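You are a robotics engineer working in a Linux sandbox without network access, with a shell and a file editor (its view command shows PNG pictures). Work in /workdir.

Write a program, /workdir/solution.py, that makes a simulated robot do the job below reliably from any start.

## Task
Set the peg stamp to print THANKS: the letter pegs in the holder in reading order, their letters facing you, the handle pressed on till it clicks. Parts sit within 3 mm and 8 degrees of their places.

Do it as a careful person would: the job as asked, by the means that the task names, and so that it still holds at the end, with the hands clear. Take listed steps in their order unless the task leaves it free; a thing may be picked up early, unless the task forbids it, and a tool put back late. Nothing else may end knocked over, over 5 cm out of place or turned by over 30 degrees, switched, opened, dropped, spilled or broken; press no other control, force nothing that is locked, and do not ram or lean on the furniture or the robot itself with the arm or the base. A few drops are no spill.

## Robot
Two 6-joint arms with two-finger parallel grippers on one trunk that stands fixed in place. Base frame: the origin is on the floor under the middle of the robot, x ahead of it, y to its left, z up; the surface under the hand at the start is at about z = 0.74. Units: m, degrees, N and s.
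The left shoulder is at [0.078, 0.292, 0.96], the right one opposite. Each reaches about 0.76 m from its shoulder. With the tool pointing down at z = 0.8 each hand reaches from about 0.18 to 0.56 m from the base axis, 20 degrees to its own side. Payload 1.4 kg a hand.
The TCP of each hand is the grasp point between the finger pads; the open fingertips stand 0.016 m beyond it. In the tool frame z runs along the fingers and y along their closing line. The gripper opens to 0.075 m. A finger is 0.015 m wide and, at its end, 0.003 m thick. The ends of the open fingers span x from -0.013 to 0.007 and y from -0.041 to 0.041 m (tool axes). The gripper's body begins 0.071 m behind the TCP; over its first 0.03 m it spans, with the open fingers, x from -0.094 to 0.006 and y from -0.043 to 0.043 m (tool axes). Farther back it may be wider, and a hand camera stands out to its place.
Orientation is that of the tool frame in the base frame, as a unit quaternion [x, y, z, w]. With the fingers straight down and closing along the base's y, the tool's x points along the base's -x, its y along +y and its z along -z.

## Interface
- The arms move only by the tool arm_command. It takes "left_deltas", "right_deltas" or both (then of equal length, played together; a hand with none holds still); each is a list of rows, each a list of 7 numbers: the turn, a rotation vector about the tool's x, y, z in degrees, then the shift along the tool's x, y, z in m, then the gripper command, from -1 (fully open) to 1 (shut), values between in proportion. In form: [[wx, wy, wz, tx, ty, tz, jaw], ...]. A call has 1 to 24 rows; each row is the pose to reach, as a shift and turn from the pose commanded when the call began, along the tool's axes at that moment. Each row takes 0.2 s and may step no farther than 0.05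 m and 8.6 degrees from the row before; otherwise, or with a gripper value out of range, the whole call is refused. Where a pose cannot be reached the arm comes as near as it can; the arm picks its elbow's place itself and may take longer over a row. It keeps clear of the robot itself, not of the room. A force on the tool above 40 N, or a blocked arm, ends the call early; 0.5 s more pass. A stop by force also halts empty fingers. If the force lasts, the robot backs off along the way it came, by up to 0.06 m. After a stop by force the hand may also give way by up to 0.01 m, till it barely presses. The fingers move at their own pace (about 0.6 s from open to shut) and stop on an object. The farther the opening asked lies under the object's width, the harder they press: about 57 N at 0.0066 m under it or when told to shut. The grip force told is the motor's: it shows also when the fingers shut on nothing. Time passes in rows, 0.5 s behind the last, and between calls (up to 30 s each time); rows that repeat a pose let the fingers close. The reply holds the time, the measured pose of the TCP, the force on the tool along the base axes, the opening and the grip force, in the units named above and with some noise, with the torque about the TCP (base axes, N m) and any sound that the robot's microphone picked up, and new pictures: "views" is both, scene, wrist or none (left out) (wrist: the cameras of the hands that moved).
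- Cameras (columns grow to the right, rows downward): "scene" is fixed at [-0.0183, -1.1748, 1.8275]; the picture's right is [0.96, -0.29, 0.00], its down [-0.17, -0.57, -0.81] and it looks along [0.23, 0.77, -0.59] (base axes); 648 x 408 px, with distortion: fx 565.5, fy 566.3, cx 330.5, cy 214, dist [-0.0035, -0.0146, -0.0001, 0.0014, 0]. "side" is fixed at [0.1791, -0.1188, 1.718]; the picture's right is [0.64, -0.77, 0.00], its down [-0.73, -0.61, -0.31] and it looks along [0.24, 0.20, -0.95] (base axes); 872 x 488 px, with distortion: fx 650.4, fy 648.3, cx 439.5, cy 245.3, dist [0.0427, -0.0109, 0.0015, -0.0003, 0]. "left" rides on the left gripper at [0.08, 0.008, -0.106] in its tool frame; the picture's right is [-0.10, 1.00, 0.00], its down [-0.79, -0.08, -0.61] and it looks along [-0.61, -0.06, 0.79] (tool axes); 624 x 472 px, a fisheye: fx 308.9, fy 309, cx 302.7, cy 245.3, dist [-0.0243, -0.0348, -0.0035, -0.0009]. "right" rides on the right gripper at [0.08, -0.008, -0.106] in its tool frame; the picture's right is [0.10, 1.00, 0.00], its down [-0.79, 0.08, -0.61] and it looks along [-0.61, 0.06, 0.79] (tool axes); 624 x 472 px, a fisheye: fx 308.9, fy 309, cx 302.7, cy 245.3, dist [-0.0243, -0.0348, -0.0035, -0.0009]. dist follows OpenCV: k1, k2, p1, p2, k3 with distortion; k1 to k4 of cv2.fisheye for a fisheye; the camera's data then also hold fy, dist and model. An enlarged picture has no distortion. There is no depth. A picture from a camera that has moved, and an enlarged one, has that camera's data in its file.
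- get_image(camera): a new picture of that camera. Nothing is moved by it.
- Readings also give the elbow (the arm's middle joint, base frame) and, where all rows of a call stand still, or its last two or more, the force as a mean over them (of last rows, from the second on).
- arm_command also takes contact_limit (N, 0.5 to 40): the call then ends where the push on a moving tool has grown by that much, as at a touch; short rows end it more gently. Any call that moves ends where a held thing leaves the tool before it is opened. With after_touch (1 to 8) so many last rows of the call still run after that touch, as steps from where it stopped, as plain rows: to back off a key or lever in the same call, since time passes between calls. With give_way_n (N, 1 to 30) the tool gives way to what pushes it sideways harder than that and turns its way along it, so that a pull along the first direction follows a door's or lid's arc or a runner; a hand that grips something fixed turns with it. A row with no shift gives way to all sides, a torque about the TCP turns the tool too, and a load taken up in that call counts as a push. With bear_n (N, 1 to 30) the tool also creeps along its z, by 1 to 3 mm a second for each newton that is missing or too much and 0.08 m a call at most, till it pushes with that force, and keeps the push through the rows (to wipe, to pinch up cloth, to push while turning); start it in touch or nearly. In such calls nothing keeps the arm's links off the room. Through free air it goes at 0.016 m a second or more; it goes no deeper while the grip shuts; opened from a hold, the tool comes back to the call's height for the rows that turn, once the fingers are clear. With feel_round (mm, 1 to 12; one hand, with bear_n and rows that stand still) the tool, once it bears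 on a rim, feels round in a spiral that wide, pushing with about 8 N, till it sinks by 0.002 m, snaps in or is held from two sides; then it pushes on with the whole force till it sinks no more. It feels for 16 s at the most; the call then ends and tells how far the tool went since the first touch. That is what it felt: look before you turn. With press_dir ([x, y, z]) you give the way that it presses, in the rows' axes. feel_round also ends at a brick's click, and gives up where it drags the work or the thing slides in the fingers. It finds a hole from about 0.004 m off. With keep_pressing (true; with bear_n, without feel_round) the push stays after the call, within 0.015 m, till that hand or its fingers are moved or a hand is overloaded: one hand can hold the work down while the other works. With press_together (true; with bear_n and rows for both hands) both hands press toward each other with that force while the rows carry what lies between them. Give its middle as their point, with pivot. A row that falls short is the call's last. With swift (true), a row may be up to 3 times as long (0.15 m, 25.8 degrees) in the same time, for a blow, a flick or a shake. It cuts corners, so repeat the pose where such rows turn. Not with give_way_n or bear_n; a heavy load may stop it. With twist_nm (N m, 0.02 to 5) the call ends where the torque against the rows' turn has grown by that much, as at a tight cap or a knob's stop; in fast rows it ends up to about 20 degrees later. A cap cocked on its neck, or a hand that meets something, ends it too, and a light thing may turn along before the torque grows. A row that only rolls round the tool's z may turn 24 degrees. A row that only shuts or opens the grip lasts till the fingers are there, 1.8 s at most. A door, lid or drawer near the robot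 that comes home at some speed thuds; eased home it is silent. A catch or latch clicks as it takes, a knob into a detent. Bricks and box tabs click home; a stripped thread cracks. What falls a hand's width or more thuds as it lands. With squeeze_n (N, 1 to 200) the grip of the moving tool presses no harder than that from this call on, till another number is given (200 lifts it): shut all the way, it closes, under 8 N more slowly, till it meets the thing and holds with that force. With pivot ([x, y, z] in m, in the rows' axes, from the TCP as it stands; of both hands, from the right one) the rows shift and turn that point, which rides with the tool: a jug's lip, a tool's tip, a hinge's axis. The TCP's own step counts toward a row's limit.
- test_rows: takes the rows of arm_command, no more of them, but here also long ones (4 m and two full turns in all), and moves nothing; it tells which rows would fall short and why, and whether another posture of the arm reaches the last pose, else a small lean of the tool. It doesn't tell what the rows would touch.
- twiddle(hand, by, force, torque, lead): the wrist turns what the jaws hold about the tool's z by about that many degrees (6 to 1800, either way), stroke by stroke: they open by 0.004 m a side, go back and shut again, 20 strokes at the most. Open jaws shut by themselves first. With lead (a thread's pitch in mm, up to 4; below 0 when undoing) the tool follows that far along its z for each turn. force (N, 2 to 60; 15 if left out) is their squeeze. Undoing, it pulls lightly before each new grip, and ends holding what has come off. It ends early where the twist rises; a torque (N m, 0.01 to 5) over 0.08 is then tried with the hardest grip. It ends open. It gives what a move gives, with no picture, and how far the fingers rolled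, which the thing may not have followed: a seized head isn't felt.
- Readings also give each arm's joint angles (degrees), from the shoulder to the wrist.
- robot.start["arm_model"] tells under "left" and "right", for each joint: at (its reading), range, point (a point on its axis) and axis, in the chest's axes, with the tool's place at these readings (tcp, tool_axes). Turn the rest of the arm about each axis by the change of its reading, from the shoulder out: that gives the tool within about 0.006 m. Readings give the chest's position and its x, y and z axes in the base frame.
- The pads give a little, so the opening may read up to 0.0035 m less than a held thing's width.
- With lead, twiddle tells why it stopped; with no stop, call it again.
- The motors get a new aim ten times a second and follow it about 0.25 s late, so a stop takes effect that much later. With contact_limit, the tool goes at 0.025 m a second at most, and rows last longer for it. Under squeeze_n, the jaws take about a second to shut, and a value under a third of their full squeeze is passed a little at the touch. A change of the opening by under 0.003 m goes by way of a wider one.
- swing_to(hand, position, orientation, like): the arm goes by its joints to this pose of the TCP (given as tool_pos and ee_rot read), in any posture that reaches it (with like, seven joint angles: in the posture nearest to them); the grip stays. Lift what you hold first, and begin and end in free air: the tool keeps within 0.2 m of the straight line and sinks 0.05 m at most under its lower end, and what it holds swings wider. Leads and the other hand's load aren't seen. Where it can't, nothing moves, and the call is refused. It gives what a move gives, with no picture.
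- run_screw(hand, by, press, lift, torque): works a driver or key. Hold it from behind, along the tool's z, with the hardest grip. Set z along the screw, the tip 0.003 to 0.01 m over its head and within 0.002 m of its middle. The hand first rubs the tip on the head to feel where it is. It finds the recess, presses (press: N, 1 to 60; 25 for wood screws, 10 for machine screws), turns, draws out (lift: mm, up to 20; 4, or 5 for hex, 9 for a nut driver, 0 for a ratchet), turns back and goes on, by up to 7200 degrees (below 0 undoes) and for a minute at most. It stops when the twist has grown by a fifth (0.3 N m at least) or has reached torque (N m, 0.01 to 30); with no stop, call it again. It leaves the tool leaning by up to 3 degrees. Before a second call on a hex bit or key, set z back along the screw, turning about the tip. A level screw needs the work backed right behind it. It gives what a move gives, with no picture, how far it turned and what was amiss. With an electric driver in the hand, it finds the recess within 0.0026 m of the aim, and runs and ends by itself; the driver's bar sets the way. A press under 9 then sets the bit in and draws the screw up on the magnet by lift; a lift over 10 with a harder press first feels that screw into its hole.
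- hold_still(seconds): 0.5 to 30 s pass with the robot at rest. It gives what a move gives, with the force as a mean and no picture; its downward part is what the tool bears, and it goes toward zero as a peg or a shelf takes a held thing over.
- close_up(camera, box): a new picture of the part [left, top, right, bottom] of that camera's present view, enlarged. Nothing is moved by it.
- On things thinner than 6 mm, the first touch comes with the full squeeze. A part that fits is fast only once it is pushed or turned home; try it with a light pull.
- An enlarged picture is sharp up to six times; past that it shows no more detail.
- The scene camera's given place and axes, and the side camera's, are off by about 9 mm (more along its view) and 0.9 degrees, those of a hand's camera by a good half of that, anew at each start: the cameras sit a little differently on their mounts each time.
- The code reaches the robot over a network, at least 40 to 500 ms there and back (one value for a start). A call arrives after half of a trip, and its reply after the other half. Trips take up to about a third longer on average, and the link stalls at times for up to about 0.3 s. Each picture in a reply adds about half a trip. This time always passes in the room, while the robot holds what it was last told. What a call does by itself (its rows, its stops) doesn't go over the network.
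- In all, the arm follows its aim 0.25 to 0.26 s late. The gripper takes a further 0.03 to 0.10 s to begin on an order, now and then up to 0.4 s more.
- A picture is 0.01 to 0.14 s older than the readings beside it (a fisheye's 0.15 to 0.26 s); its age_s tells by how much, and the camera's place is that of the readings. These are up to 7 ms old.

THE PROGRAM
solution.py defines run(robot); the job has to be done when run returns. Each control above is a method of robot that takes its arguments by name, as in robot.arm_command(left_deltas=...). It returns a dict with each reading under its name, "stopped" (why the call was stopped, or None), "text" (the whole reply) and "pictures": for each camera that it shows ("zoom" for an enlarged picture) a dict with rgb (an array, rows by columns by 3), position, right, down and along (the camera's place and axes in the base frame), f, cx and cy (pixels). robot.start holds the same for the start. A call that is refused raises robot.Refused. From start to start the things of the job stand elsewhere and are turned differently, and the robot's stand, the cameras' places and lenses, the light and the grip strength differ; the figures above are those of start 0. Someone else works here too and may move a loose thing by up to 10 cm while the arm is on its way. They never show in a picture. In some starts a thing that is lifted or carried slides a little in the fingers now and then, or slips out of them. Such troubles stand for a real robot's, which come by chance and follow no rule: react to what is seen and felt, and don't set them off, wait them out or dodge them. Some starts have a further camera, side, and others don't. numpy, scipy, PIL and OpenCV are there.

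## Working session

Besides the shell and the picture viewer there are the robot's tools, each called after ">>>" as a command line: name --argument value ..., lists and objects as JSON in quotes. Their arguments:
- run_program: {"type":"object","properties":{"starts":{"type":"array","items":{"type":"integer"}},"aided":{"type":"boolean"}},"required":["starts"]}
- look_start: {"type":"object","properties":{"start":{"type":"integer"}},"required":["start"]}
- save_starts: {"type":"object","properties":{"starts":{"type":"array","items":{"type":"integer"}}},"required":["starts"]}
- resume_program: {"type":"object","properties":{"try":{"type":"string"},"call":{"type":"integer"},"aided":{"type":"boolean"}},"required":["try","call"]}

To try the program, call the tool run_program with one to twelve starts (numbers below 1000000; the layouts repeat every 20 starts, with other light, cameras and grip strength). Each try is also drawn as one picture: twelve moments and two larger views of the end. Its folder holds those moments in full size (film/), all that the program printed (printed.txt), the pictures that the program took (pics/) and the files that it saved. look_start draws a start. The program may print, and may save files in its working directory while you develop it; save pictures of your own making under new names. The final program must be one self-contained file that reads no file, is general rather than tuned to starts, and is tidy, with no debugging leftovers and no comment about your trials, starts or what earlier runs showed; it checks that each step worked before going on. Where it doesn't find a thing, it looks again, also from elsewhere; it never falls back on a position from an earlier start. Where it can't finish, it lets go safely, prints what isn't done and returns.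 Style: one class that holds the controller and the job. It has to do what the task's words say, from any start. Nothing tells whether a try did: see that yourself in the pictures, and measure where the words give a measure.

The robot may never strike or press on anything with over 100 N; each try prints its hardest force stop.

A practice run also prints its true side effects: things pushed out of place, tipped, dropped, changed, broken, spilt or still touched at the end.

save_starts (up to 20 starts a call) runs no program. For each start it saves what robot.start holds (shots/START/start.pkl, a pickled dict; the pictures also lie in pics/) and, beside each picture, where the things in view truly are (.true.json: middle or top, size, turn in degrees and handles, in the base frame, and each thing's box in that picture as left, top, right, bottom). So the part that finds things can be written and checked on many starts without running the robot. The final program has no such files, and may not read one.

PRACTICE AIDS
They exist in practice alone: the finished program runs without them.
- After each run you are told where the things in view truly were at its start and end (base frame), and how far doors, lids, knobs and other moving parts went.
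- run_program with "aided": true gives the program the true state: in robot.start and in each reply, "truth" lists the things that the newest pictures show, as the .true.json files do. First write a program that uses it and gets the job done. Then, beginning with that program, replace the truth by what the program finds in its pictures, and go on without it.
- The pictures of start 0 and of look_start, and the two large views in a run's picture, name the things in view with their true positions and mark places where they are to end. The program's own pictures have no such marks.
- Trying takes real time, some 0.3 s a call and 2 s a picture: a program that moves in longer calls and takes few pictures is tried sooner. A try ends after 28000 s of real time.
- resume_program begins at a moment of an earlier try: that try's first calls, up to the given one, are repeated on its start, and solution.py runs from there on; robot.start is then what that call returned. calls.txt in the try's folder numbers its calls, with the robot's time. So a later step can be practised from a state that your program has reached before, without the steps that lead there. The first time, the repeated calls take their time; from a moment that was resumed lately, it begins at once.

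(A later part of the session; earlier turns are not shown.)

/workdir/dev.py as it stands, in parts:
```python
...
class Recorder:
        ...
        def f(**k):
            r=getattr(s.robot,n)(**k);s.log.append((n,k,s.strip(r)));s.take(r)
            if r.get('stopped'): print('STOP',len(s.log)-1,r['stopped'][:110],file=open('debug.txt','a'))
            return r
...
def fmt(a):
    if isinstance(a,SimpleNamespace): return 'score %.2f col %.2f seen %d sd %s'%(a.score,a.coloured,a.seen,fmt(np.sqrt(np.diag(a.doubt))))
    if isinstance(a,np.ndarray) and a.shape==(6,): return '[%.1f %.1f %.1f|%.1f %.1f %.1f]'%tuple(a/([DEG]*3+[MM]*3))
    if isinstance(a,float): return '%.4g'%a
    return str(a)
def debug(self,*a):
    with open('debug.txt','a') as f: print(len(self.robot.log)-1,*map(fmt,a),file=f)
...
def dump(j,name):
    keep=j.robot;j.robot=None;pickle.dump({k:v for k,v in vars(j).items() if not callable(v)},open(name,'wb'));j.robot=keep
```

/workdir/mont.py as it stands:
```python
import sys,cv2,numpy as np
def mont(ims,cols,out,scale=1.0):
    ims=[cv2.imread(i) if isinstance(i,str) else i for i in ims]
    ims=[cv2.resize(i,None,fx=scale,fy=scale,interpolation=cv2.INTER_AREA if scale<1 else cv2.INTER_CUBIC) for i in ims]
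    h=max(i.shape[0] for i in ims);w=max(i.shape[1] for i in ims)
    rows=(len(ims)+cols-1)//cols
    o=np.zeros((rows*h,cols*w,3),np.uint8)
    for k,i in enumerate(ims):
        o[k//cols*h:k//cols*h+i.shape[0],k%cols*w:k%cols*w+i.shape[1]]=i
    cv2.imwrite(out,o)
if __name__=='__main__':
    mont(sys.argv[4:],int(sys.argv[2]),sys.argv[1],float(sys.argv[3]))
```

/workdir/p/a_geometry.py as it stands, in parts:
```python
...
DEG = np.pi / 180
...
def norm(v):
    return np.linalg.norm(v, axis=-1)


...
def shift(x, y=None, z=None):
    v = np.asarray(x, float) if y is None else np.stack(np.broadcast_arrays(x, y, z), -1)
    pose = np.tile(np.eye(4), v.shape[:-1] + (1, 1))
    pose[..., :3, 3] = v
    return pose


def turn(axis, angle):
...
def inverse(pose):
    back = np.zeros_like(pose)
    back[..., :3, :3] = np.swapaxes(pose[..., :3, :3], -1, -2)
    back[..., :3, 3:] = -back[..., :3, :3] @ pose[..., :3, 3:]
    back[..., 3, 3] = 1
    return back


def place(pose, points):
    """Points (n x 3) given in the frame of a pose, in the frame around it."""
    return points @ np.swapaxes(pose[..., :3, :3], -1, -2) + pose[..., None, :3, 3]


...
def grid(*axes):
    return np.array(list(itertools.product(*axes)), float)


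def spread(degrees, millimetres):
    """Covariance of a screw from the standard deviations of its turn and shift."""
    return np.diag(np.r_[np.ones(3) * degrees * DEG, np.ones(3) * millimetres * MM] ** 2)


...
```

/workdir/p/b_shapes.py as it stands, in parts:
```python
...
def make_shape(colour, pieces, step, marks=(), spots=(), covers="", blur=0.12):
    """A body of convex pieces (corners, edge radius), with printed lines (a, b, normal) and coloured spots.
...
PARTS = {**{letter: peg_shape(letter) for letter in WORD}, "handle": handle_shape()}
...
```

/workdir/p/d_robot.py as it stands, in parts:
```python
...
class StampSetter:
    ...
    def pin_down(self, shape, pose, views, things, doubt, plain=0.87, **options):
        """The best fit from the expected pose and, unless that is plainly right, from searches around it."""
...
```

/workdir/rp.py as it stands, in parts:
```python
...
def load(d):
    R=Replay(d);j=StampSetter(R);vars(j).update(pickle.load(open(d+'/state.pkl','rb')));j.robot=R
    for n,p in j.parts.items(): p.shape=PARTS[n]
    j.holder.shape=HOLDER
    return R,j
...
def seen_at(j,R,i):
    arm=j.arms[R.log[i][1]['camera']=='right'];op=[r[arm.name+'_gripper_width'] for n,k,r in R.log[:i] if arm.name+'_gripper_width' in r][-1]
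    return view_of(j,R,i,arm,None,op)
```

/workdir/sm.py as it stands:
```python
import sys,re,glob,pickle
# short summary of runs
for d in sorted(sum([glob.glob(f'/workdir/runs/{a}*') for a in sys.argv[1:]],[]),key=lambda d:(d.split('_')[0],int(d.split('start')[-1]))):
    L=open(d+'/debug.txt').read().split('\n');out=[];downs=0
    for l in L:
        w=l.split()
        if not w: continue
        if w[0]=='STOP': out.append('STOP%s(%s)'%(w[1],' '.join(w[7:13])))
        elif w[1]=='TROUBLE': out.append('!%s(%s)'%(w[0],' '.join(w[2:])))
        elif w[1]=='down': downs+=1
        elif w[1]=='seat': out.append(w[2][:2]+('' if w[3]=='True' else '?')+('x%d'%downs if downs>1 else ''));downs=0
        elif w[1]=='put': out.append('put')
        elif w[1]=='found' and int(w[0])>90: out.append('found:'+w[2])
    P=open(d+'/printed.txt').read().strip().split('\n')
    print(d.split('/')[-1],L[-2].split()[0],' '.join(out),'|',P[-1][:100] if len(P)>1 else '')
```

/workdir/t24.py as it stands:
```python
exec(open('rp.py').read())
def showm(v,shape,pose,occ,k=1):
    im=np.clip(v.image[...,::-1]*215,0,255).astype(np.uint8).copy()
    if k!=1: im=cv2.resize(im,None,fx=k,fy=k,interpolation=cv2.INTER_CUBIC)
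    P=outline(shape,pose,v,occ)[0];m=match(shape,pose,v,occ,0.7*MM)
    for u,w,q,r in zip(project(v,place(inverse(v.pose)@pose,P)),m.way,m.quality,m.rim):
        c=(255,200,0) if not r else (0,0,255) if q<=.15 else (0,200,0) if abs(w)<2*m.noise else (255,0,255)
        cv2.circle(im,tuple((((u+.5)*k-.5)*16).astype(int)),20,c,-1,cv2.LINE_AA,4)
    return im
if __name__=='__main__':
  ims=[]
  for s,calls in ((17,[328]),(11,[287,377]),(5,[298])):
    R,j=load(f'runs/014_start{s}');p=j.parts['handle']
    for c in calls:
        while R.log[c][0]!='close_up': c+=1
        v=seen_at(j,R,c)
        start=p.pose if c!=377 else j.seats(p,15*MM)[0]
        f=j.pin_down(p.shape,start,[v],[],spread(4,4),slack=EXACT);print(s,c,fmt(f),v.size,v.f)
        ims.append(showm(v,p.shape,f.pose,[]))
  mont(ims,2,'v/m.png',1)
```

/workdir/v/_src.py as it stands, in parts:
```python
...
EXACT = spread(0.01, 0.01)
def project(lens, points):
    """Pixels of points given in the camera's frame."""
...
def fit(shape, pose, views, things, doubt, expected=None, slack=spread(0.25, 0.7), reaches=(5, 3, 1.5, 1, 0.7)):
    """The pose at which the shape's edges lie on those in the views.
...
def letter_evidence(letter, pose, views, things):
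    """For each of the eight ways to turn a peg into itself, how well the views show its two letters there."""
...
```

>>> run_program --starts '[22,24,27,33,34,36,25,28]' --aided true

```text
start 22: the program ran to its end; ended at 1117 s after 402 calls; force stops 0; side effects: none; picture: runs/017_start22/film.png
truly, at the start (base frame, m): letter peg middle [0.402, 0.178, 0.761], turned 75.0 degrees; letter peg middle [0.552, -0.339, 0.761], turned -154.0 degrees; letter peg middle [0.466, -0.324, 0.748], turned 58.0 degrees; letter peg middle [0.266, -0.13, 0.761], turned 157.0 degrees; letter peg middle [0.325, -0.003, 0.761], turned 128.0 degrees; letter peg middle [0.336, -0.108, 0.761], turned 127.0 degrees; stamp handle middle [0.557, 0.07, 0.753], turned 51.0 degrees; peg holder middle [0.425, -0.085, 0.758], turned -90.0 degrees; letter rack middle [0.425, 0.1, 0.75], turned -90.0 degrees; handle rest middle [0.525, -0.085, 0.749], turned -90.0 degrees; letter rack middle [0.496, -0.265, 0.75], turned -78.0 degrees; pink postal box right inner wall middle [0.373, 0.318, 0.741], turned to 0.0 degrees (shut 90.0, open 0.0); pink postal box right wall top middle [0.373, 0.344, 0.741], turned to 0.0 degrees (shut 90.0, open 0.0); pink postal box right front ear middle [0.297, 0.374, 0.741], turned to -0.0 degrees (shut 90.0, open 0.0); pink postal box right outer wall middle [0.373, 0.37, 0.741], turned to 0.0 degrees (shut 90.0, open 0.0); pink postal box right back ear middle [0.449, 0.374, 0.741], turned to 0.0 degrees (shut 90.0, open 0.0)
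truly, at the end (base frame, m): letter peg middle [0.425, -0.035, 0.767], turned -90.0 degrees; letter peg middle [0.426, -0.055, 0.767], turned -90.0 degrees; letter peg middle [0.303, -0.277, 0.748], turned 127.0 degrees; letter peg middle [0.266, -0.13, 0.761], turned 157.0 degrees; letter peg middle [0.325, -0.003, 0.761], turned 128.0 degrees; letter peg middle [0.336, -0.108, 0.761], turned 127.0 degrees; stamp handle middle [0.557, 0.07, 0.753], turned 51.0 degrees; pink postal box front wall middle [0.296, 0.485, 0.741], turned to 0.0 degrees (shut 90.0, open 0.0); pink postal box right front ear middle [0.297, 0.374, 0.741], turned to -0.0 degrees (shut 90.0, open 0.0); pink postal box middle [0.373, 0.485, 0.741], turned -90.0 degrees; pink postal box right outer wall middle [0.373, 0.37, 0.741], turned to 0.0 degrees (shut 90.0, open 0.0); pink postal box right wall top middle [0.373, 0.344, 0.741], turned to 0.0 degrees (shut 90.0, open 0.0); pink postal box left front ear middle [0.297, 0.596, 0.741], turned to -0.0 degrees (shut 90.0, open 0.0); pink postal box right inner wall middle [0.373, 0.318, 0.741], turned to 0.0 degrees (shut 90.0, open 0.0); pink postal box left outer wall middle [0.373, 0.6, 0.741], turned to 0.0 degrees (shut 90.0, open 0.0); pink postal box back wall middle [0.451, 0.485, 0.741], turned to -0.0 degrees (shut 90.0, open 0.0)
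truly, parts that move: pink postal box right inner wall turns from 90 (shut) to 0 (open) degrees: 0 at the start, 0 to 0 on the way, 0 at the end; pink postal box right wall top turns from 90 (shut) to 0 (open) degrees: 0 at the start, 0 to 0 on the way, 0 at the end; pink postal box right front ear turns from 90 (shut) to 0 (open) degrees: -0 at the start, -0 to -0 on the way, -0 at the end; pink postal box right outer wall turns from 90 (shut) to 0 (open) degrees: 0 at the start, 0 to 0 on the way, 0 at the end; pink postal box right back ear turns from 90 (shut) to 0 (open) degrees: 0 at the start, 0 to 0 on the way, 0 at the end; pink postal box front wall turns from 90 (shut) to 0 (open) degrees: 0 at the start, 0 to 0 on the way, 0 at the end; pink postal box left front ear turns from 90 (shut) to 0 (open) degrees: -0 at the start, -0 to -0 on the way, -0 at the end; pink postal box left outer wall turns from 90 (shut) to 0 (open) degrees: 0 at the start, 0 to 0 on the way, 0 at the end
Not done: A, N, K, S, handle not in place.

start 24: the program ran to its end; ended at 759 s after 372 calls; force stops 0; side effects: none; picture: runs/017_start24/film.png
truly, at the start (base frame, m): letter peg middle [0.612, 0.317, 0.761], turned 100.0 degrees; letter peg middle [0.381, -0.165, 0.761], turned 10.0 degrees; letter peg middle [0.529, -0.171, 0.761], turned 18.0 degrees; letter peg middle [0.444, 0.074, 0.761], turned -18.0 degrees; letter peg middle [0.392, -0.084, 0.761], turned 18.0 degrees; letter peg middle [0.589, 0.188, 0.761], turned -69.0 degrees; stamp handle middle [0.683, 0.022, 0.761], turned 78.0 degrees; pink postal box right front ear middle [0.397, 0.524, 0.741], turned to -0.0 degrees (shut 90.0, open 0.0); pink postal box front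 wall middle [0.396, 0.635, 0.741], turned to 0.0 degrees (shut 90.0, open 0.0); pink postal box right inner wall middle [0.473, 0.468, 0.741], turned to 0.0 degrees (shut 90.0, open 0.0); pink postal box right wall top middle [0.473, 0.494, 0.741], turned to 0.0 degrees (shut 90.0, open 0.0); pink postal box right outer wall middle [0.473, 0.52, 0.741], turned to 0.0 degrees (shut 90.0, open 0.0); pink postal box middle [0.473, 0.635, 0.741], turned -90.0 degrees; pink postal box right back ear middle [0.549, 0.524, 0.741], turned to 0.0 degrees (shut 90.0, open 0.0); pink postal box left front ear middle [0.397, 0.747, 0.741], turned to -0.0 degrees (shut 90.0, open 0.0); dispenser rod middle [0.622, -0.391, 0.766], turned -57.0 degrees
truly, at the end (base frame, m): letter peg middle [0.525, 0.115, 0.767], turned -90.0 degrees; letter peg middle [0.525, 0.095, 0.767], turned -90.0 degrees; letter peg middle [0.525, 0.076, 0.767], turned -90.0 degrees; letter peg middle [0.525, 0.056, 0.767], turned -90.0 degrees; letter peg middle [0.525, 0.036, 0.767], turned -90.0 degrees; letter peg middle [0.525, 0.016, 0.767], turned -90.0 degrees; stamp handle middle [0.525, 0.066, 0.8], turned 90.0 degrees; pink postal box right front ear middle [0.397, 0.524, 0.741], turned to -0.0 degrees (shut 90.0, open 0.0); pink postal box right inner wall middle [0.473, 0.468, 0.741], turned to 0.0 degrees (shut 90.0, open 0.0); pink postal box right wall top middle [0.473, 0.494, 0.741], turned to 0.0 degrees (shut 90.0, open 0.0); pink postal box right outer wall middle [0.473, 0.52, 0.741], turned to 0.0 degrees (shut 90.0, open 0.0); pink postal box front wall middle [0.396, 0.635, 0.741], turned to 0.0 degrees (shut 90.0, open 0.0); pink postal box middle [0.473, 0.635, 0.741],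 turned -90.0 degrees; pink postal box right back ear middle [0.549, 0.524, 0.741], turned to 0.0 degrees (shut 90.0, open 0.0); letter rack middle [0.525, 0.25, 0.75], turned -90.0 degrees; pink postal box back wall middle [0.55, 0.635, 0.741], turned to -0.0 degrees (shut 90.0, open 0.0)
truly, parts that move: pink postal box right front ear turns from 90 (shut) to 0 (open) degrees: -0 at the start, -0 to -0 on the way, -0 at the end; pink postal box front wall turns from 90 (shut) to 0 (open) degrees: 0 at the start, 0 to 0 on the way, 0 at the end; pink postal box right inner wall turns from 90 (shut) to 0 (open) degrees: 0 at the start, 0 to 0 on the way, 0 at the end; pink postal box right wall top turns from 90 (shut) to 0 (open) degrees: 0 at the start, 0 to 0 on the way, 0 at the end; pink postal box right outer wall turns from 90 (shut) to 0 (open) degrees: 0 at the start, 0 to 0 on the way, 0 at the end; pink postal box right back ear turns from 90 (shut) to 0 (open) degrees: 0 at the start, 0 to 0 on the way, 0 at the end; pink postal box left front ear turns from 90 (shut) to 0 (open) degrees: -0 at the start, -0 to -0 on the way, -0 at the end; pink postal box right lid wing turns from 90 (shut) to 0 (open) degrees: 0 at the start, 0 to 0 on the way, 0 at the end
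The stamp is set to THANKS.

start 27: the program ran to its end; ended at 549 s after 298 calls; force stops 0; side effects: none; picture: runs/017_start27/film.png
truly, at the start (base frame, m): letter peg middle [0.484, -0.007, 0.761], turned 30.0 degrees; letter peg middle [0.264, 0.085, 0.761], turned 96.0 degrees; letter peg middle [0.275, 0.122, 0.761], turned 27.0 degrees; letter peg middle [0.548, 0.286, 0.761], turned -85.0 degrees; letter peg middle [0.318, 0.044, 0.761], turned 50.0 degrees; letter peg middle [0.337, 0.114, 0.761], turned 48.0 degrees; stamp handle middle [0.574, 0.157, 0.768], turned -81.0 degrees; letter rack middle [0.425, -0.07, 0.75], turned -90.0 degrees; letter rack middle [0.425, 0.3, 0.75], turned -90.0 degrees; peg holder middle [0.425, 0.115, 0.758], turned -90.0 degrees; handle rest middle [0.525, 0.115, 0.749], turned -90.0 degrees; pink postal box right inner wall middle [0.373, 0.518, 0.741], turned to 0.0 degrees (shut 90.0, open 0.0); dispenser rod middle [0.522, -0.341, 0.766], turned -57.0 degrees; leaflet middle [0.69, 0.149, 0.873], turned -89.0 degrees; pink postal box right wall top middle [0.373, 0.544, 0.741], turned to 0.0 degrees (shut 90.0, open 0.0); pink postal box right outer wall middle [0.373, 0.57, 0.741], turned to 0.0 degrees (shut 90.0, open 0.0)
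truly, at the end (base frame, m): letter peg middle [0.425, 0.165, 0.767], turned -90.0 degrees; letter peg middle [0.425, 0.145, 0.767], turned -90.0 degrees; letter peg middle [0.426, 0.125, 0.767], turned -90.0 degrees; letter peg middle [0.426, 0.106, 0.767], turned -90.0 degrees; letter peg middle [0.425, 0.085, 0.767], turned -90.0 degrees; letter peg middle [0.426, 0.066, 0.767], turned -90.0 degrees; stamp handle middle [0.425, 0.115, 0.8], turned -90.0 degrees; pink postal box right front ear middle [0.297, 0.574, 0.741], turned to -0.0 degrees (shut 90.0, open 0.0); pink postal box right inner wall middle [0.373, 0.518, 0.741], turned to 0.0 degrees (shut 90.0, open 0.0); pink postal box right wall top middle [0.373, 0.544, 0.741], turned to 0.0 degrees (shut 90.0, open 0.0); pink postal box right outer wall middle [0.373, 0.57, 0.741], turned to 0.0 degrees (shut 90.0, open 0.0); letter rack middle [0.425, 0.3, 0.75], turned -90.0 degrees; pink postal box right back ear middle [0.449, 0.574, 0.741], turned to 0.0 degrees (shut 90.0, open 0.0); pink postal box front wall middle [0.296, 0.685, 0.741], turned to 0.0 degrees (shut 90.0, open 0.0); pink postal box middle [0.373, 0.685, 0.741], turned -90.0 degrees; dispenser rod middle [0.522, -0.341, 0.766], turned -57.0 degrees
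truly, parts that move: pink postal box right inner wall turns from 90 (shut) to 0 (open) degrees: 0 at the start, 0 to 0 on the way, 0 at the end; pink postal box right wall top turns from 90 (shut) to 0 (open) degrees: 0 at the start, 0 to 0 on the way, 0 at the end; pink postal box right outer wall turns from 90 (shut) to 0 (open) degrees: 0 at the start, 0 to 0 on the way, 0 at the end; pink postal box right back ear turns from 90 (shut) to 0 (open) degrees: 0 at the start, 0 to 0 on the way, 0 at the end; pink postal box right front ear turns from 90 (shut) to 0 (open) degrees: -0 at the start, -0 to -0 on the way, -0 at the end; pink postal box front wall turns from 90 (shut) to 0 (open) degrees: 0 at the start, 0 to 0 on the way, 0 at the end; pink postal box right lid wing turns from 90 (shut) to 0 (open) degrees: 0 at the start, 0 to 0 on the way, 0 at the end
The stamp is set to THANKS.

start 33: the program ran to its end; ended at 680 s after 337 calls; force stops 0; side effects: none; picture: runs/017_start33/film.png
truly, at the start (base frame, m): letter peg middle [0.537, 0.231, 0.761], turned -135.0 degrees; letter peg middle [0.449, 0.139, 0.761], turned 36.0 degrees; letter peg middle [0.458, 0.025, 0.761], turned -11.0 degrees; letter peg middle [0.403, 0.135, 0.761], turned -20.0 degrees; letter peg middle [0.669, -0.045, 0.761], turned -110.0 degrees; letter peg middle [0.499, 0.372, 0.761], turned 180.0 degrees; stamp handle middle [0.666, 0.106, 0.769], turned 107.0 degrees; letter rack middle [0.525, 0.3, 0.75], turned -90.0 degrees; peg holder middle [0.525, 0.115, 0.758], turned -90.0 degrees; letter rack middle [0.525, -0.07, 0.75], turned -90.0 degrees; pink postal box right inner wall middle [0.473, 0.518, 0.741], turned to 0.0 degrees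 (shut 90.0, open 0.0); handle rest middle [0.658, 0.143, 0.749], turned -91.0 degrees; pink postal box right wall top middle [0.473, 0.544, 0.741], turned to 0.0 degrees (shut 90.0, open 0.0); pink postal box right front ear middle [0.397, 0.574, 0.741], turned to -0.0 degrees (shut 90.0, open 0.0); pink postal box right outer wall middle [0.473, 0.57, 0.741], turned to 0.0 degrees (shut 90.0, open 0.0); pink postal box right back ear middle [0.549, 0.574, 0.741], turned to 0.0 degrees (shut 90.0, open 0.0)
truly, at the end (base frame, m): letter peg middle [0.525, 0.165, 0.767], turned -90.0 degrees; letter peg middle [0.526, 0.145, 0.767], turned -90.0 degrees; letter peg middle [0.526, 0.125, 0.767], turned -90.0 degrees; letter peg middle [0.526, 0.105, 0.767], turned -90.0 degrees; letter peg middle [0.525, 0.086, 0.767], turned -90.0 degrees; letter peg middle [0.525, 0.066, 0.767], turned -90.0 degrees; stamp handle middle [0.526, 0.115, 0.8], turned 90.0 degrees; pink postal box right front ear middle [0.397, 0.574, 0.741], turned to -0.0 degrees (shut 90.0, open 0.0); pink postal box right inner wall middle [0.473, 0.518, 0.741], turned to 0.0 degrees (shut 90.0, open 0.0); pink postal box right wall top middle [0.473, 0.544, 0.741], turned to 0.0 degrees (shut 90.0, open 0.0); pink postal box right outer wall middle [0.473, 0.57, 0.741], turned to 0.0 degrees (shut 90.0, open 0.0); pink postal box front wall middle [0.396, 0.685, 0.741], turned to 0.0 degrees (shut 90.0, open 0.0); letter rack middle [0.525, 0.3, 0.75], turned -90.0 degrees; pink postal box right back ear middle [0.549, 0.574, 0.741], turned to 0.0 degrees (shut 90.0, open 0.0); pink postal box middle [0.473, 0.685, 0.741], turned -90.0 degrees
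truly, parts that move: pink postal box right inner wall turns from 90 (shut) to 0 (open) degrees: 0 at the start, 0 to 0 on the way, 0 at the end; pink postal box right wall top turns from 90 (shut) to 0 (open) degrees: 0 at the start, 0 to 0 on the way, 0 at the end; pink postal box right front ear turns from 90 (shut) to 0 (open) degrees: -0 at the start, -0 to -0 on the way, -0 at the end; pink postal box right outer wall turns from 90 (shut) to 0 (open) degrees: 0 at the start, 0 to 0 on the way, 0 at the end; pink postal box right back ear turns from 90 (shut) to 0 (open) degrees: 0 at the start, 0 to 0 on the way, 0 at the end; pink postal box right lid wing turns from 90 (shut) to 0 (open) degrees: 0 at the start, 0 to 0 on the way, 0 at the end; pink postal box front wall turns from 90 (shut) to 0 (open) degrees: 0 at the start, 0 to 0 on the way, 0 at the end
The stamp is set to THANKS.

start 34: the program ran to its end; ended at 614 s after 308 calls; force stops 0; side effects: none; picture: runs/017_start34/film.png
truly, at the start (base frame, m): letter peg middle [0.365, -0.013, 0.761], turned 127.0 degrees; letter peg middle [0.428, 0.067, 0.761], turned 78.0 degrees; letter peg middle [0.406, 0.147, 0.761], turned 178.0 degrees; letter peg middle [0.384, 0.23, 0.761], turned -48.0 degrees; letter peg middle [0.359, 0.146, 0.761], turned -34.0 degrees; letter peg middle [0.462, 0.123, 0.761], turned 48.0 degrees; stamp handle middle [0.574, -0.015, 0.764], turned 3.0 degrees; peg holder middle [0.525, 0.065, 0.758], turned -90.0 degrees; letter rack middle [0.525, 0.25, 0.75], turned -90.0 degrees; dispenser rod middle [0.622, -0.391, 0.766], turned -57.0 degrees; handle rest middle [0.625, 0.065, 0.749], turned -90.0 degrees; rod rest middle [0.65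, -0.395, 0.753], turned -90.0 degrees; letter rack middle [0.525, -0.12, 0.75], turned -90.0 degrees; pink postal box right inner wall middle [0.473, 0.468, 0.741], turned to 0.0 degrees (shut 90.0, open 0.0); rod knob middle [0.676, -0.436, 0.764], turned 87.0 degrees
truly, at the end (base frame, m): letter peg middle [0.525, 0.115, 0.767], turned -91.0 degrees; letter peg middle [0.525, 0.095, 0.767], turned -90.0 degrees; letter peg middle [0.525, 0.075, 0.767], turned -90.0 degrees; letter peg middle [0.526, 0.055, 0.767], turned -90.0 degrees; letter peg middle [0.525, 0.036, 0.767], turned -90.0 degrees; letter peg middle [0.525, 0.016, 0.767], turned -90.0 degrees; stamp handle middle [0.525, 0.066, 0.8], turned -90.0 degrees; pink postal box right front ear middle [0.397, 0.524, 0.741], turned to -0.0 degrees (shut 90.0, open 0.0); pink postal box right inner wall middle [0.473, 0.468, 0.741], turned to 0.0 degrees (shut 90.0, open 0.0); pink postal box right wall top middle [0.473, 0.494, 0.741], turned to 0.0 degrees (shut 90.0, open 0.0); pink postal box right outer wall middle [0.473, 0.52, 0.741], turned to 0.0 degrees (shut 90.0, open 0.0); pink postal box front wall middle [0.396, 0.635, 0.741], turned to 0.0 degrees (shut 90.0, open 0.0); pink postal box middle [0.473, 0.635, 0.741], turned -90.0 degrees; pink postal box right back ear middle [0.549, 0.524, 0.741], turned to 0.0 degrees (shut 90.0, open 0.0); letter rack middle [0.525, 0.25, 0.75], turned -90.0 degrees; pink postal box left front ear middle [0.397, 0.746, 0.741], turned to -0.0 degrees (shut 90.0, open 0.0)
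truly, parts that move: pink postal box right inner wall turns from 90 (shut) to 0 (open) degrees: 0 at the start, 0 to 0 on the way, 0 at the end; pink postal box right wall top turns from 90 (shut) to 0 (open) degrees: 0 at the start, 0 to 0 on the way, 0 at the end; pink postal box right outer wall turns from 90 (shut) to 0 (open) degrees: 0 at the start, 0 to 0 on the way, 0 at the end; pink postal box right front ear turns from 90 (shut) to 0 (open) degrees: -0 at the start, -0 to -0 on the way, -0 at the end; pink postal box right back ear turns from 90 (shut) to 0 (open) degrees: 0 at the start, 0 to 0 on the way, 0 at the end; pink postal box front wall turns from 90 (shut) to 0 (open) degrees: 0 at the start, 0 to 0 on the way, 0 at the end; pink postal box left front ear turns from 90 (shut) to 0 (open) degrees: -0 at the start, -0 to -0 on the way, -0 at the end; pink postal box back wall turns from 90 (shut) to 0 (open) degrees: -0 at the start, -0 to -0 on the way, -0 at the end
The stamp is set to THANKS.

start 36: the program ran to its end; ended at 739 s after 392 calls; force stops 0; side effects: none; picture: runs/017_start36/film.png
truly, at the start (base frame, m): letter peg middle [0.415, -0.091, 0.761], turned 176.0 degrees; letter peg middle [0.298, -0.011, 0.761], turned 131.0 degrees; letter peg middle [0.297, 0.052, 0.761], turned -167.0 degrees; letter peg middle [0.205, 0.205, 0.761], turned 176.0 degrees; letter peg middle [0.247, 0.141, 0.761], turned 85.0 degrees; letter peg middle [0.269, -0.119, 0.761], turned 8.0 degrees; stamp handle middle [0.547, -0.012, 0.765], turned 100.0 degrees; letter rack middle [0.375, -0.17, 0.75], turned -90.0 degrees; peg holder middle [0.375, 0.015, 0.758], turned -90.0 degrees; letter rack middle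 [0.375, 0.2, 0.75], turned -90.0 degrees; handle rest middle [0.475, 0.015, 0.749], turned -90.0 degrees; pink postal box right inner wall middle [0.323, 0.418, 0.741], turned to 0.0 degrees (shut 90.0, open 0.0); dispenser rod middle [0.472, -0.441, 0.766], turned -57.0 degrees; pink postal box right wall top middle [0.323, 0.444, 0.741], turned to 0.0 degrees (shut 90.0, open 0.0); pink postal box right outer wall middle [0.323, 0.47, 0.741], turned to 0.0 degrees (shut 90.0, open 0.0); leaflet middle [0.667, 0.039, 0.873], turned -89.0 degrees
truly, at the end (base frame, m): letter peg middle [0.375, 0.064, 0.767], turned -90.0 degrees; letter peg middle [0.375, 0.045, 0.767], turned -90.0 degrees; letter peg middle [0.376, 0.025, 0.767], turned -90.0 degrees; letter peg middle [0.375, 0.005, 0.767], turned -90.0 degrees; letter peg middle [0.376, -0.015, 0.767], turned -90.0 degrees; letter peg middle [0.375, -0.034, 0.767], turned -90.0 degrees; stamp handle middle [0.375, 0.015, 0.8], turned 90.0 degrees; pink postal box right front ear middle [0.247, 0.474, 0.741], turned to -0.0 degrees (shut 90.0, open 0.0); pink postal box right inner wall middle [0.323, 0.418, 0.741], turned to 0.0 degrees (shut 90.0, open 0.0); pink postal box right wall top middle [0.323, 0.444, 0.741], turned to 0.0 degrees (shut 90.0, open 0.0); pink postal box right outer wall middle [0.323, 0.47, 0.741], turned to 0.0 degrees (shut 90.0, open 0.0); pink postal box right back ear middle [0.399, 0.474, 0.741], turned to 0.0 degrees (shut 90.0, open 0.0); pink postal box front wall middle [0.246, 0.585, 0.741], turned to 0.0 degrees (shut 90.0, open 0.0); pink postal box middle [0.323, 0.585, 0.741], turned -90.0 degrees; dispenser rod middle [0.472, -0.441, 0.766], turned -57.0 degrees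; pink postal box back wall middle [0.401, 0.585, 0.741], turned to -0.0 degrees (shut 90.0, open 0.0)
truly, parts that move: pink postal box right inner wall turns from 90 (shut) to 0 (open) degrees: 0 at the start, 0 to 0 on the way, 0 at the end; pink postal box right wall top turns from 90 (shut) to 0 (open) degrees: 0 at the start, 0 to 0 on the way, 0 at the end; pink postal box right outer wall turns from 90 (shut) to 0 (open) degrees: 0 at the start, 0 to 0 on the way, 0 at the end; pink postal box right front ear turns from 90 (shut) to 0 (open) degrees: -0 at the start, -0 to -0 on the way, -0 at the end; pink postal box right back ear turns from 90 (shut) to 0 (open) degrees: 0 at the start, 0 to 0 on the way, 0 at the end; pink postal box front wall turns from 90 (shut) to 0 (open) degrees: 0 at the start, 0 to 0 on the way, 0 at the end; pink postal box right lid wing turns from 90 (shut) to 0 (open) degrees: 0 at the start, 0 to 0 on the way, 0 at the end; pink postal box back wall turns from 90 (shut) to 0 (open) degrees: -0 at the start, -0 to -0 on the way, -0 at the end
The stamp is set to THANKS.

start 25: the program ran to its end; ended at 606 s after 340 calls; force stops 0; side effects: none; picture: runs/017_start25/film.png
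truly, at the start (base frame, m): letter peg middle [0.407, 0.012, 0.761], turned -67.0 degrees; letter peg middle [0.586, -0.098, 0.761], turned -143.0 degrees; letter peg middle [0.342, -0.132, 0.761], turned 68.0 degrees; letter peg middle [0.314, 0.046, 0.761], turned 102.0 degrees; letter peg middle [0.361, -0.034, 0.761], turned -168.0 degrees; letter peg middle [0.32, 0.084, 0.761], turned 32.0 degrees; stamp handle middle [0.314, 0.24, 0.753], turned -90.0 degrees; letter rack middle [0.475, -0.12, 0.75], turned -90.0 degrees; peg holder middle [0.475, 0.065, 0.758], turned -90.0 degrees; letter rack middle [0.475, 0.25, 0.75], turned -90.0 degrees; handle rest middle [0.575, 0.065, 0.749], turned -90.0 degrees; dispenser rod middle [0.572, -0.391, 0.766], turned -57.0 degrees; pink postal box right inner wall middle [0.423, 0.468, 0.741], turned to 0.0 degrees (shut 90.0, open 0.0); pink postal box right wall top middle [0.423, 0.494, 0.741], turned to 0.0 degrees (shut 90.0, open 0.0); pink postal box right front ear middle [0.347, 0.524, 0.741], turned to -0.0 degrees (shut 90.0, open 0.0)
truly, at the end (base frame, m): letter peg middle [0.475, 0.115, 0.767], turned -90.0 degrees; letter peg middle [0.475, 0.095, 0.767], turned -89.0 degrees; letter peg middle [0.475, 0.075, 0.767], turned -90.0 degrees; letter peg middle [0.475, 0.055, 0.767], turned -89.0 degrees; letter peg middle [0.475, 0.035, 0.767], turned -89.0 degrees; letter peg middle [0.475, 0.016, 0.767], turned -90.0 degrees; stamp handle middle [0.475, 0.065, 0.8], turned 90.0 degrees; pink postal box right front ear middle [0.347, 0.524, 0.741], turned to -0.0 degrees (shut 90.0, open 0.0); pink postal box right inner wall middle [0.423, 0.468, 0.741], turned to 0.0 degrees (shut 90.0,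 open 0.0); pink postal box right wall top middle [0.423, 0.494, 0.741], turned to 0.0 degrees (shut 90.0, open 0.0); pink postal box right outer wall middle [0.423, 0.52, 0.741], turned to 0.0 degrees (shut 90.0, open 0.0); pink postal box front wall middle [0.346, 0.635, 0.741], turned to 0.0 degrees (shut 90.0, open 0.0); pink postal box middle [0.423, 0.635, 0.741], turned -90.0 degrees; pink postal box right back ear middle [0.499, 0.524, 0.741], turned to 0.0 degrees (shut 90.0, open 0.0); letter rack middle [0.475, 0.25, 0.75], turned -90.0 degrees; dispenser rod middle [0.572, -0.391, 0.766], turned -57.0 degrees
truly, parts that move: pink postal box right inner wall turns from 90 (shut) to 0 (open) degrees: 0 at the start, 0 to 0 on the way, 0 at the end; pink postal box right wall top turns from 90 (shut) to 0 (open) degrees: 0 at the start, 0 to 0 on the way, 0 at the end; pink postal box right front ear turns from 90 (shut) to 0 (open) degrees: -0 at the start, -0 to -0 on the way, -0 at the end; pink postal box right back ear turns from 90 (shut) to 0 (open) degrees: 0 at the start, 0 to 0 on the way, 0 at the end; pink postal box right outer wall turns from 90 (shut) to 0 (open) degrees: 0 at the start, 0 to 0 on the way, 0 at the end; pink postal box front wall turns from 90 (shut) to 0 (open) degrees: 0 at the start, 0 to 0 on the way, 0 at the end; pink postal box right lid wing turns from 90 (shut) to 0 (open) degrees: 0 at the start, 0 to 0 on the way, 0 at the end; pink postal box back wall turns from 90 (shut) to 0 (open) degrees: -0 at the start, -0 to -0 on the way, -0 at the end
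The stamp is set to THANKS.

start 28: the program ran to its end; ended at 744 s after 406 calls; force stops 0; side effects: none; picture: runs/017_start28/film.png
truly, at the start (base frame, m): letter peg middle [0.253, 0.143, 0.761], turned -179.0 degrees; letter peg middle [0.256, -0.022, 0.761], turned 157.0 degrees; letter peg middle [0.292, 0.045, 0.761], turned 80.0 degrees; letter peg middle [0.279, 0.085, 0.761], turned 33.0 degrees; letter peg middle [0.497, -0.196, 0.761], turned -76.0 degrees; letter peg middle [0.516, 0.184, 0.761], turned 150.0 degrees; stamp handle middle [0.504, 0.001, 0.753], turned 112.0 degrees; pink postal box right front ear middle [0.247, 0.424, 0.741], turned to -0.0 degrees (shut 90.0, open 0.0); peg holder middle [0.375, -0.035, 0.758], turned -90.0 degrees; pink postal box front wall middle [0.246, 0.535, 0.741], turned to 0.0 degrees (shut 90.0, open 0.0); pink postal box right outer wall middle [0.323, 0.42, 0.741], turned to 0.0 degrees (shut 90.0, open 0.0); letter rack middle [0.375, -0.22, 0.75], turned -90.0 degrees; pink postal box middle [0.323, 0.535, 0.741], turned -90.0 degrees; pink postal box right wall top middle [0.323, 0.394, 0.741], turned to 0.0 degrees (shut 90.0, open 0.0); pink postal box right inner wall middle [0.323, 0.368, 0.741], turned to 0.0 degrees (shut 90.0, open 0.0); handle rest middle [0.438, -0.047, 0.749], turned -86.0 degrees
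truly, at the end (base frame, m): letter peg middle [0.375, 0.014, 0.767], turned -90.0 degrees; letter peg middle [0.376, -0.006, 0.767], turned -90.0 degrees; letter peg middle [0.376, -0.026, 0.767], turned -90.0 degrees; letter peg middle [0.376, -0.046, 0.767], turned -90.0 degrees; letter peg middle [0.375, -0.066, 0.767], turned -91.0 degrees; letter peg middle [0.375, -0.085, 0.767], turned -89.0 degrees; stamp handle middle [0.375, -0.036, 0.8], turned 90.0 degrees; pink postal box right front ear middle [0.247, 0.424, 0.741], turned to -0.0 degrees (shut 90.0, open 0.0); pink postal box right outer wall middle [0.323, 0.42, 0.741], turned to 0.0 degrees (shut 90.0, open 0.0); pink postal box front wall middle [0.246, 0.535, 0.741], turned to 0.0 degrees (shut 90.0, open 0.0); pink postal box right wall top middle [0.323, 0.394, 0.741], turned to 0.0 degrees (shut 90.0, open 0.0); pink postal box middle [0.323, 0.535, 0.741], turned -90.0 degrees; pink postal box right inner wall middle [0.323, 0.368, 0.741], turned to 0.0 degrees (shut 90.0, open 0.0); pink postal box right back ear middle [0.399, 0.424, 0.741], turned to 0.0 degrees (shut 90.0, open 0.0); pink postal box back wall middle [0.401, 0.535, 0.741], turned to -0.0 degrees (shut 90.0, open 0.0); dispenser rod middle [0.472, -0.491, 0.766], turned -57.0 degrees
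truly, parts that move: pink postal box right front ear turns from 90 (shut) to 0 (open) degrees: -0 at the start, -0 to -0 on the way, -0 at the end; pink postal box front wall turns from 90 (shut) to 0 (open) degrees: 0 at the start, 0 to 0 on the way, 0 at the end; pink postal box right outer wall turns from 90 (shut) to 0 (open) degrees: 0 at the start, 0 to 0 on the way, 0 at the end; pink postal box right wall top turns from 90 (shut) to 0 (open) degrees: 0 at the start, 0 to 0 on the way, 0 at the end; pink postal box right inner wall turns from 90 (shut) to 0 (open) degrees: 0 at the start, 0 to 0 on the way, 0 at the end; pink postal box right back ear turns from 90 (shut) to 0 (open) degrees: 0 at the start, 0 to 0 on the way, 0 at the end; pink postal box back wall turns from 90 (shut) to 0 (open) degrees: -0 at the start, -0 to -0 on the way, -0 at the end; pink postal box left front ear turns from 90 (shut) to 0 (open) degrees: -0 at the start, -0 to -0 on the way, -0 at the end
The stamp is set to THANKS.
```

```bash
cd /workdir; python sm.py 017; sed -n '/seat H True/,$p' runs/017_start22/debug.txt | grep -v settle | cut -c1-130 | head -60
```

```text
017_start22 400 T H !139(A could not be measured) found:A put !184(A could not be measured) found:A !211(A could not be measured) found:A !238(A could not be measured) found:A !265(A could not be measured) found:A !292(A could not be measured) found:A !319(A could not be measured) found:A !346(A could not be measured) found:A !373(A could not be measured) found:A !400(A could not be measured) | 
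017_start24 371 put T H put Ax2 N K Sx2 T H A N K S !304(there is no way to move handle) put ha | 
017_start25 339 T H put A N Kx2 S T H A N K S put ha | 
017_start27 297 Tx2 H A N K S T H A N K S put ha | 
017_start28 405 T Hx4 put A N !268(K does not go in) Kx10 put Sx2 T H A N K S put ha | 
017_start33 336 T Hx2 Ax2 N put K S T H A N K S put ha | 
017_start34 307 T H A N K S T H A N K S put ha | 
017_start36 391 found:handle T H? !168(H is not home) A put Nx3 K Sx4 T H A N K S put ha | 
126 seat H True score 0.92 col 0.86 seen 44 sd [1.0 0.7 0.7|0.2 0.7 0.9] [-0.4 -0.0 0.6|0.3 0.2 -0.8]
139 TROUBLE A could not be measured
146 found A [ 0.47 -0.32  0.75] -1.428e-05
149 letters A 0.6916 [ 0.88  0.    0.   -0.95 -0.75  0.    0.   -0.96]
149 plan A right [69.3 69.3 -69.3|-0.0 13.0 10.4]
152 pregrasp score 0.76 col 0.85 seen 91 sd [1.2 0.2 0.6|0.1 1.4 0.7] [-0.1 -0.1 1.2|0.9 -2.3 0.6]
154 pregrasp score 0.70 col 0.75 seen 91 sd [1.1 0.3 0.7|0.1 1.2 0.7] [-0.4 0.1 0.0|-0.5 -0.8 0.1]
156 grip 0.0151
158 load score 0.76 col 0.82 seen 57 sd [0.8 0.5 0.7|0.1 0.9 0.6] [0.6 1.6 -0.8|0.7 -0.7 0.6]
158 deliver A 84 12.57 [ 0.3  -0.27  0.75]
161 load score 0.82 col 0.84 seen 55 sd [0.7 0.5 0.6|0.1 0.7 0.5] [-0.5 -0.4 -0.9|0.1 -0.8 0.5]
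163 put down [0.1 -0.2 -0.1|1.6 -1.9 -0.5] [-0.2 -1.3  0.5]
171 letters A 0.7124 [ 0.    0.   -0.82 -0.96  0.    0.   -0.87 -0.94]
184 letters A 0.6857 [ 1.03  0.62 -0.89 -1.25  1.23  1.23 -0.27 -0.7 ]
184 TROUBLE A could not be measured
193 found A [ 0.3  -0.27  0.75] -1.025e-07
198 letters A 0.7228 [ 0.   -0.93 -0.91  0.    0.   -0.96 -0.83  0.  ]
211 letters A 0.6963 [ 1.28 -0.67  0.03  1.23  0.92 -1.31 -0.61  0.64]
211 TROUBLE A could not be measured
220 found A [ 0.3  -0.27  0.75] 1.088e-10
225 letters A 0.7228 [ 0.   -0.95 -0.86  0.    0.   -0.95 -0.83  0.  ]
238 letters A 0.6385 [ 1.24 -0.63  0.43  1.21  0.99 -1.25 -0.26  0.65]
238 TROUBLE A could not be measured
247 found A [ 0.3  -0.27  0.75] -2.942e-08
252 letters A 0.7228 [-0.93 -0.88  0.    0.   -0.96 -0.83  0.    0.  ]
265 letters A 0.6383 [ 1.2   1.27 -0.69  0.01  0.61  1.02 -1.26 -0.74]
265 TROUBLE A could not be measured
274 found A [ 0.3  -0.27  0.75] 4.165e-09
279 letters A 0.7124 [ 0.   -0.83 -0.96  0.    0.   -0.87 -0.97  0.  ]
292 letters A 0.6753 [ 0.62 -0.62 -1.32  0.74  1.21  0.09 -0.66  1.29]
292 TROUBLE A could not be measured
301 found A [ 0.3  -0.27  0.75] -1.788e-09
306 letters A 0.7124 [-0.92 -0.82  0.    0.   -0.96 -0.81  0.    0.  ]
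319 letters A 0.6961 [ 1.21  1.3  -0.65  0.05  0.6   0.78 -1.36 -0.64]
319 TROUBLE A could not be measured
328 found A [ 0.3  -0.27  0.75] 1.684e-08
333 letters A 0.7228 [-0.83  0.    0.   -0.95 -0.82  0.    0.   -0.95]
346 letters A 0.6909 [ 1.22  1.26 -0.62  0.03  0.6   0.7  -1.38 -0.57]
346 TROUBLE A could not be measured
355 found A [ 0.3  -0.27  0.75] -4.67e-07
360 letters A 0.7122 [ 0.   -0.95 -0.87  0.    0.   -0.96 -0.83  0.  ]
373 letters A 0.6857 [ 1.27 -0.63  0.04  1.21  0.81 -1.36 -0.63  0.6 ]
373 TROUBLE A could not be measured
382 found A [ 0.3  -0.27  0.75] 8.098e-08
387 letters A 0.7228 [ 0.    0.   -0.81 -0.96  0.    0.   -0.84 -0.96]
400 letters A 0.6858 [ 1.03  0.62 -0.71 -1.25  1.28  1.2   0.02 -0.69]
400 TROUBLE A could not be measured
```

```bash
cd /workdir && cat > t31.py <<'E'
__name__='x'
exec(open('t24.py').read())
R,j=load('runs/017_start22');p=j.parts['A'];ims=[]
for c in range(166,185):
    if R.log[c][0]=='close_up':
        v=seen_at(j,R,c);t=[t for t in R.log[c][2]['truth'] if t['name']=='letter peg' and t['centre'][2]<.75][0]
        start=shift(t['centre'])@turn(2,t['yaw']*DEG+np.pi/2)@turn(1,np.pi/2)
        fs=[j.pin_down(p.shape,s,[v],[],spread(8,5),slack=EXACT) for s in (start,start@turn(0,np.pi/2))];f=max(fs,key=lambda f:f.score);print(c,t,fmt(f),letter_evidence('A',f.pose,[v],[]))
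        ims.append(showm(v,p.shape,f.pose,[]))
mont(ims,4,'v/m.png',.65)
E
python t31.py
```

```text
171 {'name': 'letter peg', 'centre': [0.303, -0.277, 0.748], 'size': [0.016, 0.016, 0.042], 'yaw': 127.0, 'tilt': 90, 'foot_top_z': [0.74, 0.756]} score 0.71 col 0.51 seen 91 sd [0.8 0.8 0.6|0.7 0.7 0.2] [-0.96  0.    0.   -0.83 -0.94  0.    0.   -0.88]
176 {'name': 'letter peg', 'centre': [0.303, -0.277, 0.748], 'size': [0.016, 0.016, 0.042], 'yaw': 127.0, 'tilt': 90, 'foot_top_z': [0.74, 0.756]} score 0.70 col 0.67 seen 91 sd [0.7 0.7 0.3|0.5 0.5 0.1] [-0.92  0.92  0.    0.   -0.92 -0.82  0.    0.  ]
181 {'name': 'letter peg', 'centre': [0.303, -0.277, 0.748], 'size': [0.016, 0.016, 0.042], 'yaw': 127.0, 'tilt': 90, 'foot_top_z': [0.74, 0.756]} score 0.80 col 0.88 seen 91 sd [0.3 0.7 0.4|0.5 0.2 0.3] [-0.29  0.9   0.68 -0.28 -0.97  0.    0.   -0.67]
184 {'name': 'letter peg', 'centre': [0.303, -0.277, 0.748], 'size': [0.016, 0.016, 0.042], 'yaw': 127.0, 'tilt': 90, 'foot_top_z': [0.74, 0.756]} score 0.60 col 0.59 seen 91 sd [0.3 0.5 0.5|0.7 0.3 0.6] [-0.93  0.    0.   -0.63  0.29  1.25  1.23  0.44]
```

View /workdir/v/m.png

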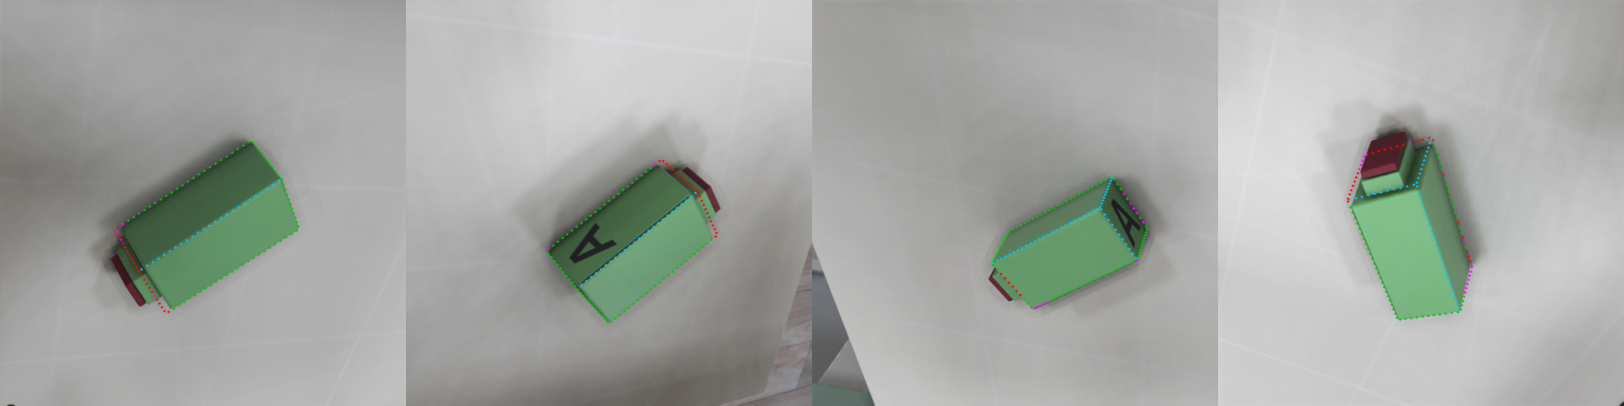

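```bash
cd /workdir && cat > t32.py <<'E'
exec(open('rp.py').read())
V=[]
for d in sorted(glob.glob('runs/017_*')):
    R,j=load(d);seen=set()
    cs=[(int(l.split()[0]),l.split()[2]) for l in open(d+'/debug.txt') if l.split()[1]=='letters']
    if d.endswith('22'): cs=cs[:3]+[(c,'A') for c in list(range(128,140))+list(range(166,212)) if R.log[c][0]=='close_up']
    for c,n in cs:
        if c in seen: continue
        seen.add(c);v=seen_at(j,R,c);S=PARTS[n]
        ts=[t for t in R.log[c][2]['truth'] if t['name']=='letter peg']
        t=min(ts,key=lambda t:norm(project(v,place(inverse(v.pose),np.array([t['centre']])))[0]-v.size/2))
        if t['tilt']>45: starts=[shift(t['centre'])@turn(2,t['yaw']*DEG+a)@turn(1,np.pi/2) for a in(0,np.pi/2)]
        else: starts=[shift(t['centre'])@turn(2,t['yaw']*DEG+np.pi/2)@shift(0,0,.0026)]
        f=max([j.pin_down(S,s,[v],[],spread(3,4),slack=EXACT) for s in starts],key=lambda f:f.score)
        v.arm=None;v.image=v.image.astype(np.float16);V.append((d,c,n,t,v,f.pose,f.score))
print(len(V),np.round([v[-1] for v in V],2))
pickle.dump(V,open('v/peg_views.pkl','wb'))
E
python t32.py; cat > t33.py <<'E'
__name__='x'
exec(open('t24.py').read())
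V=pickle.load(open('v/peg_views.pkl','rb'))
for x in V: x[4].image=x[4].image.astype(np.float32)
for low in (-18.5,-18,-17.5,-17,-16.5,-16):
    sc=[[],[]]
    for d,c,n,t,v,p,s in V[::2]:
        S=make_shape(n,[(grid([-8,8],[-8,8],[low,18.4]),.7)],1.5)
        sc[t['tilt']>45].append(max(fit(S,p@f,[v],[],spread(3,4),slack=EXACT,reaches=(2,1.5,1,.7)).score for f in (np.eye(4),turn(0,np.pi))))
    print(low,np.mean(sc[0]).round(3),np.mean(sc[1]).round(3),np.round(sc[1],2))
st=[x for x in V if x[3]['tilt']<45]
mont([showm(x[4],PARTS[x[2]],x[5],[])[110:510,110:510] for x in st[::13][:4]],4,'v/m.png',1)
E
python t33.py
```

```text
69 [0.97 0.92 0.25 0.12 0.11 0.09 0.17 0.71 0.7  0.81 0.7  0.72 0.69 0.79 0.66 0.96 0.94 0.96 0.97 0.96 0.97 0.97 0.97 0.97 0.97 0.96 0.97 0.95 0.97 0.96 0.97 0.92 0.95 0.96 0.96 0.97 0.97 0.37 0.34
 0.97 0.35 0.65 0.11 0.03 0.96 0.97 0.95 0.97 0.91 0.97 0.97 0.96 0.96 0.97 0.97 0.97 0.96 0.92 0.97 0.97 0.97 0.96 0.38 0.97 0.96 0.9  0.96 0.33 0.3 ]
-18.5 0.861 0.436 [0.23 0.09 0.17 0.7  0.6  0.69 0.57]
-18 0.869 0.453 [0.24 0.09 0.17 0.7  0.66 0.7  0.61]
-17.5 0.865 0.492 [0.22 0.12 0.19 0.72 0.8  0.71 0.69]
-17 0.851 0.533 [0.17 0.09 0.18 0.87 0.8  0.86 0.76]
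-16.5 0.828 0.491 [0.17 0.11 0.18 0.71 0.7  0.74 0.83]
-16 0.737 0.465 [0.18 0.1  0.17 0.74 0.65 0.76 0.66]
```

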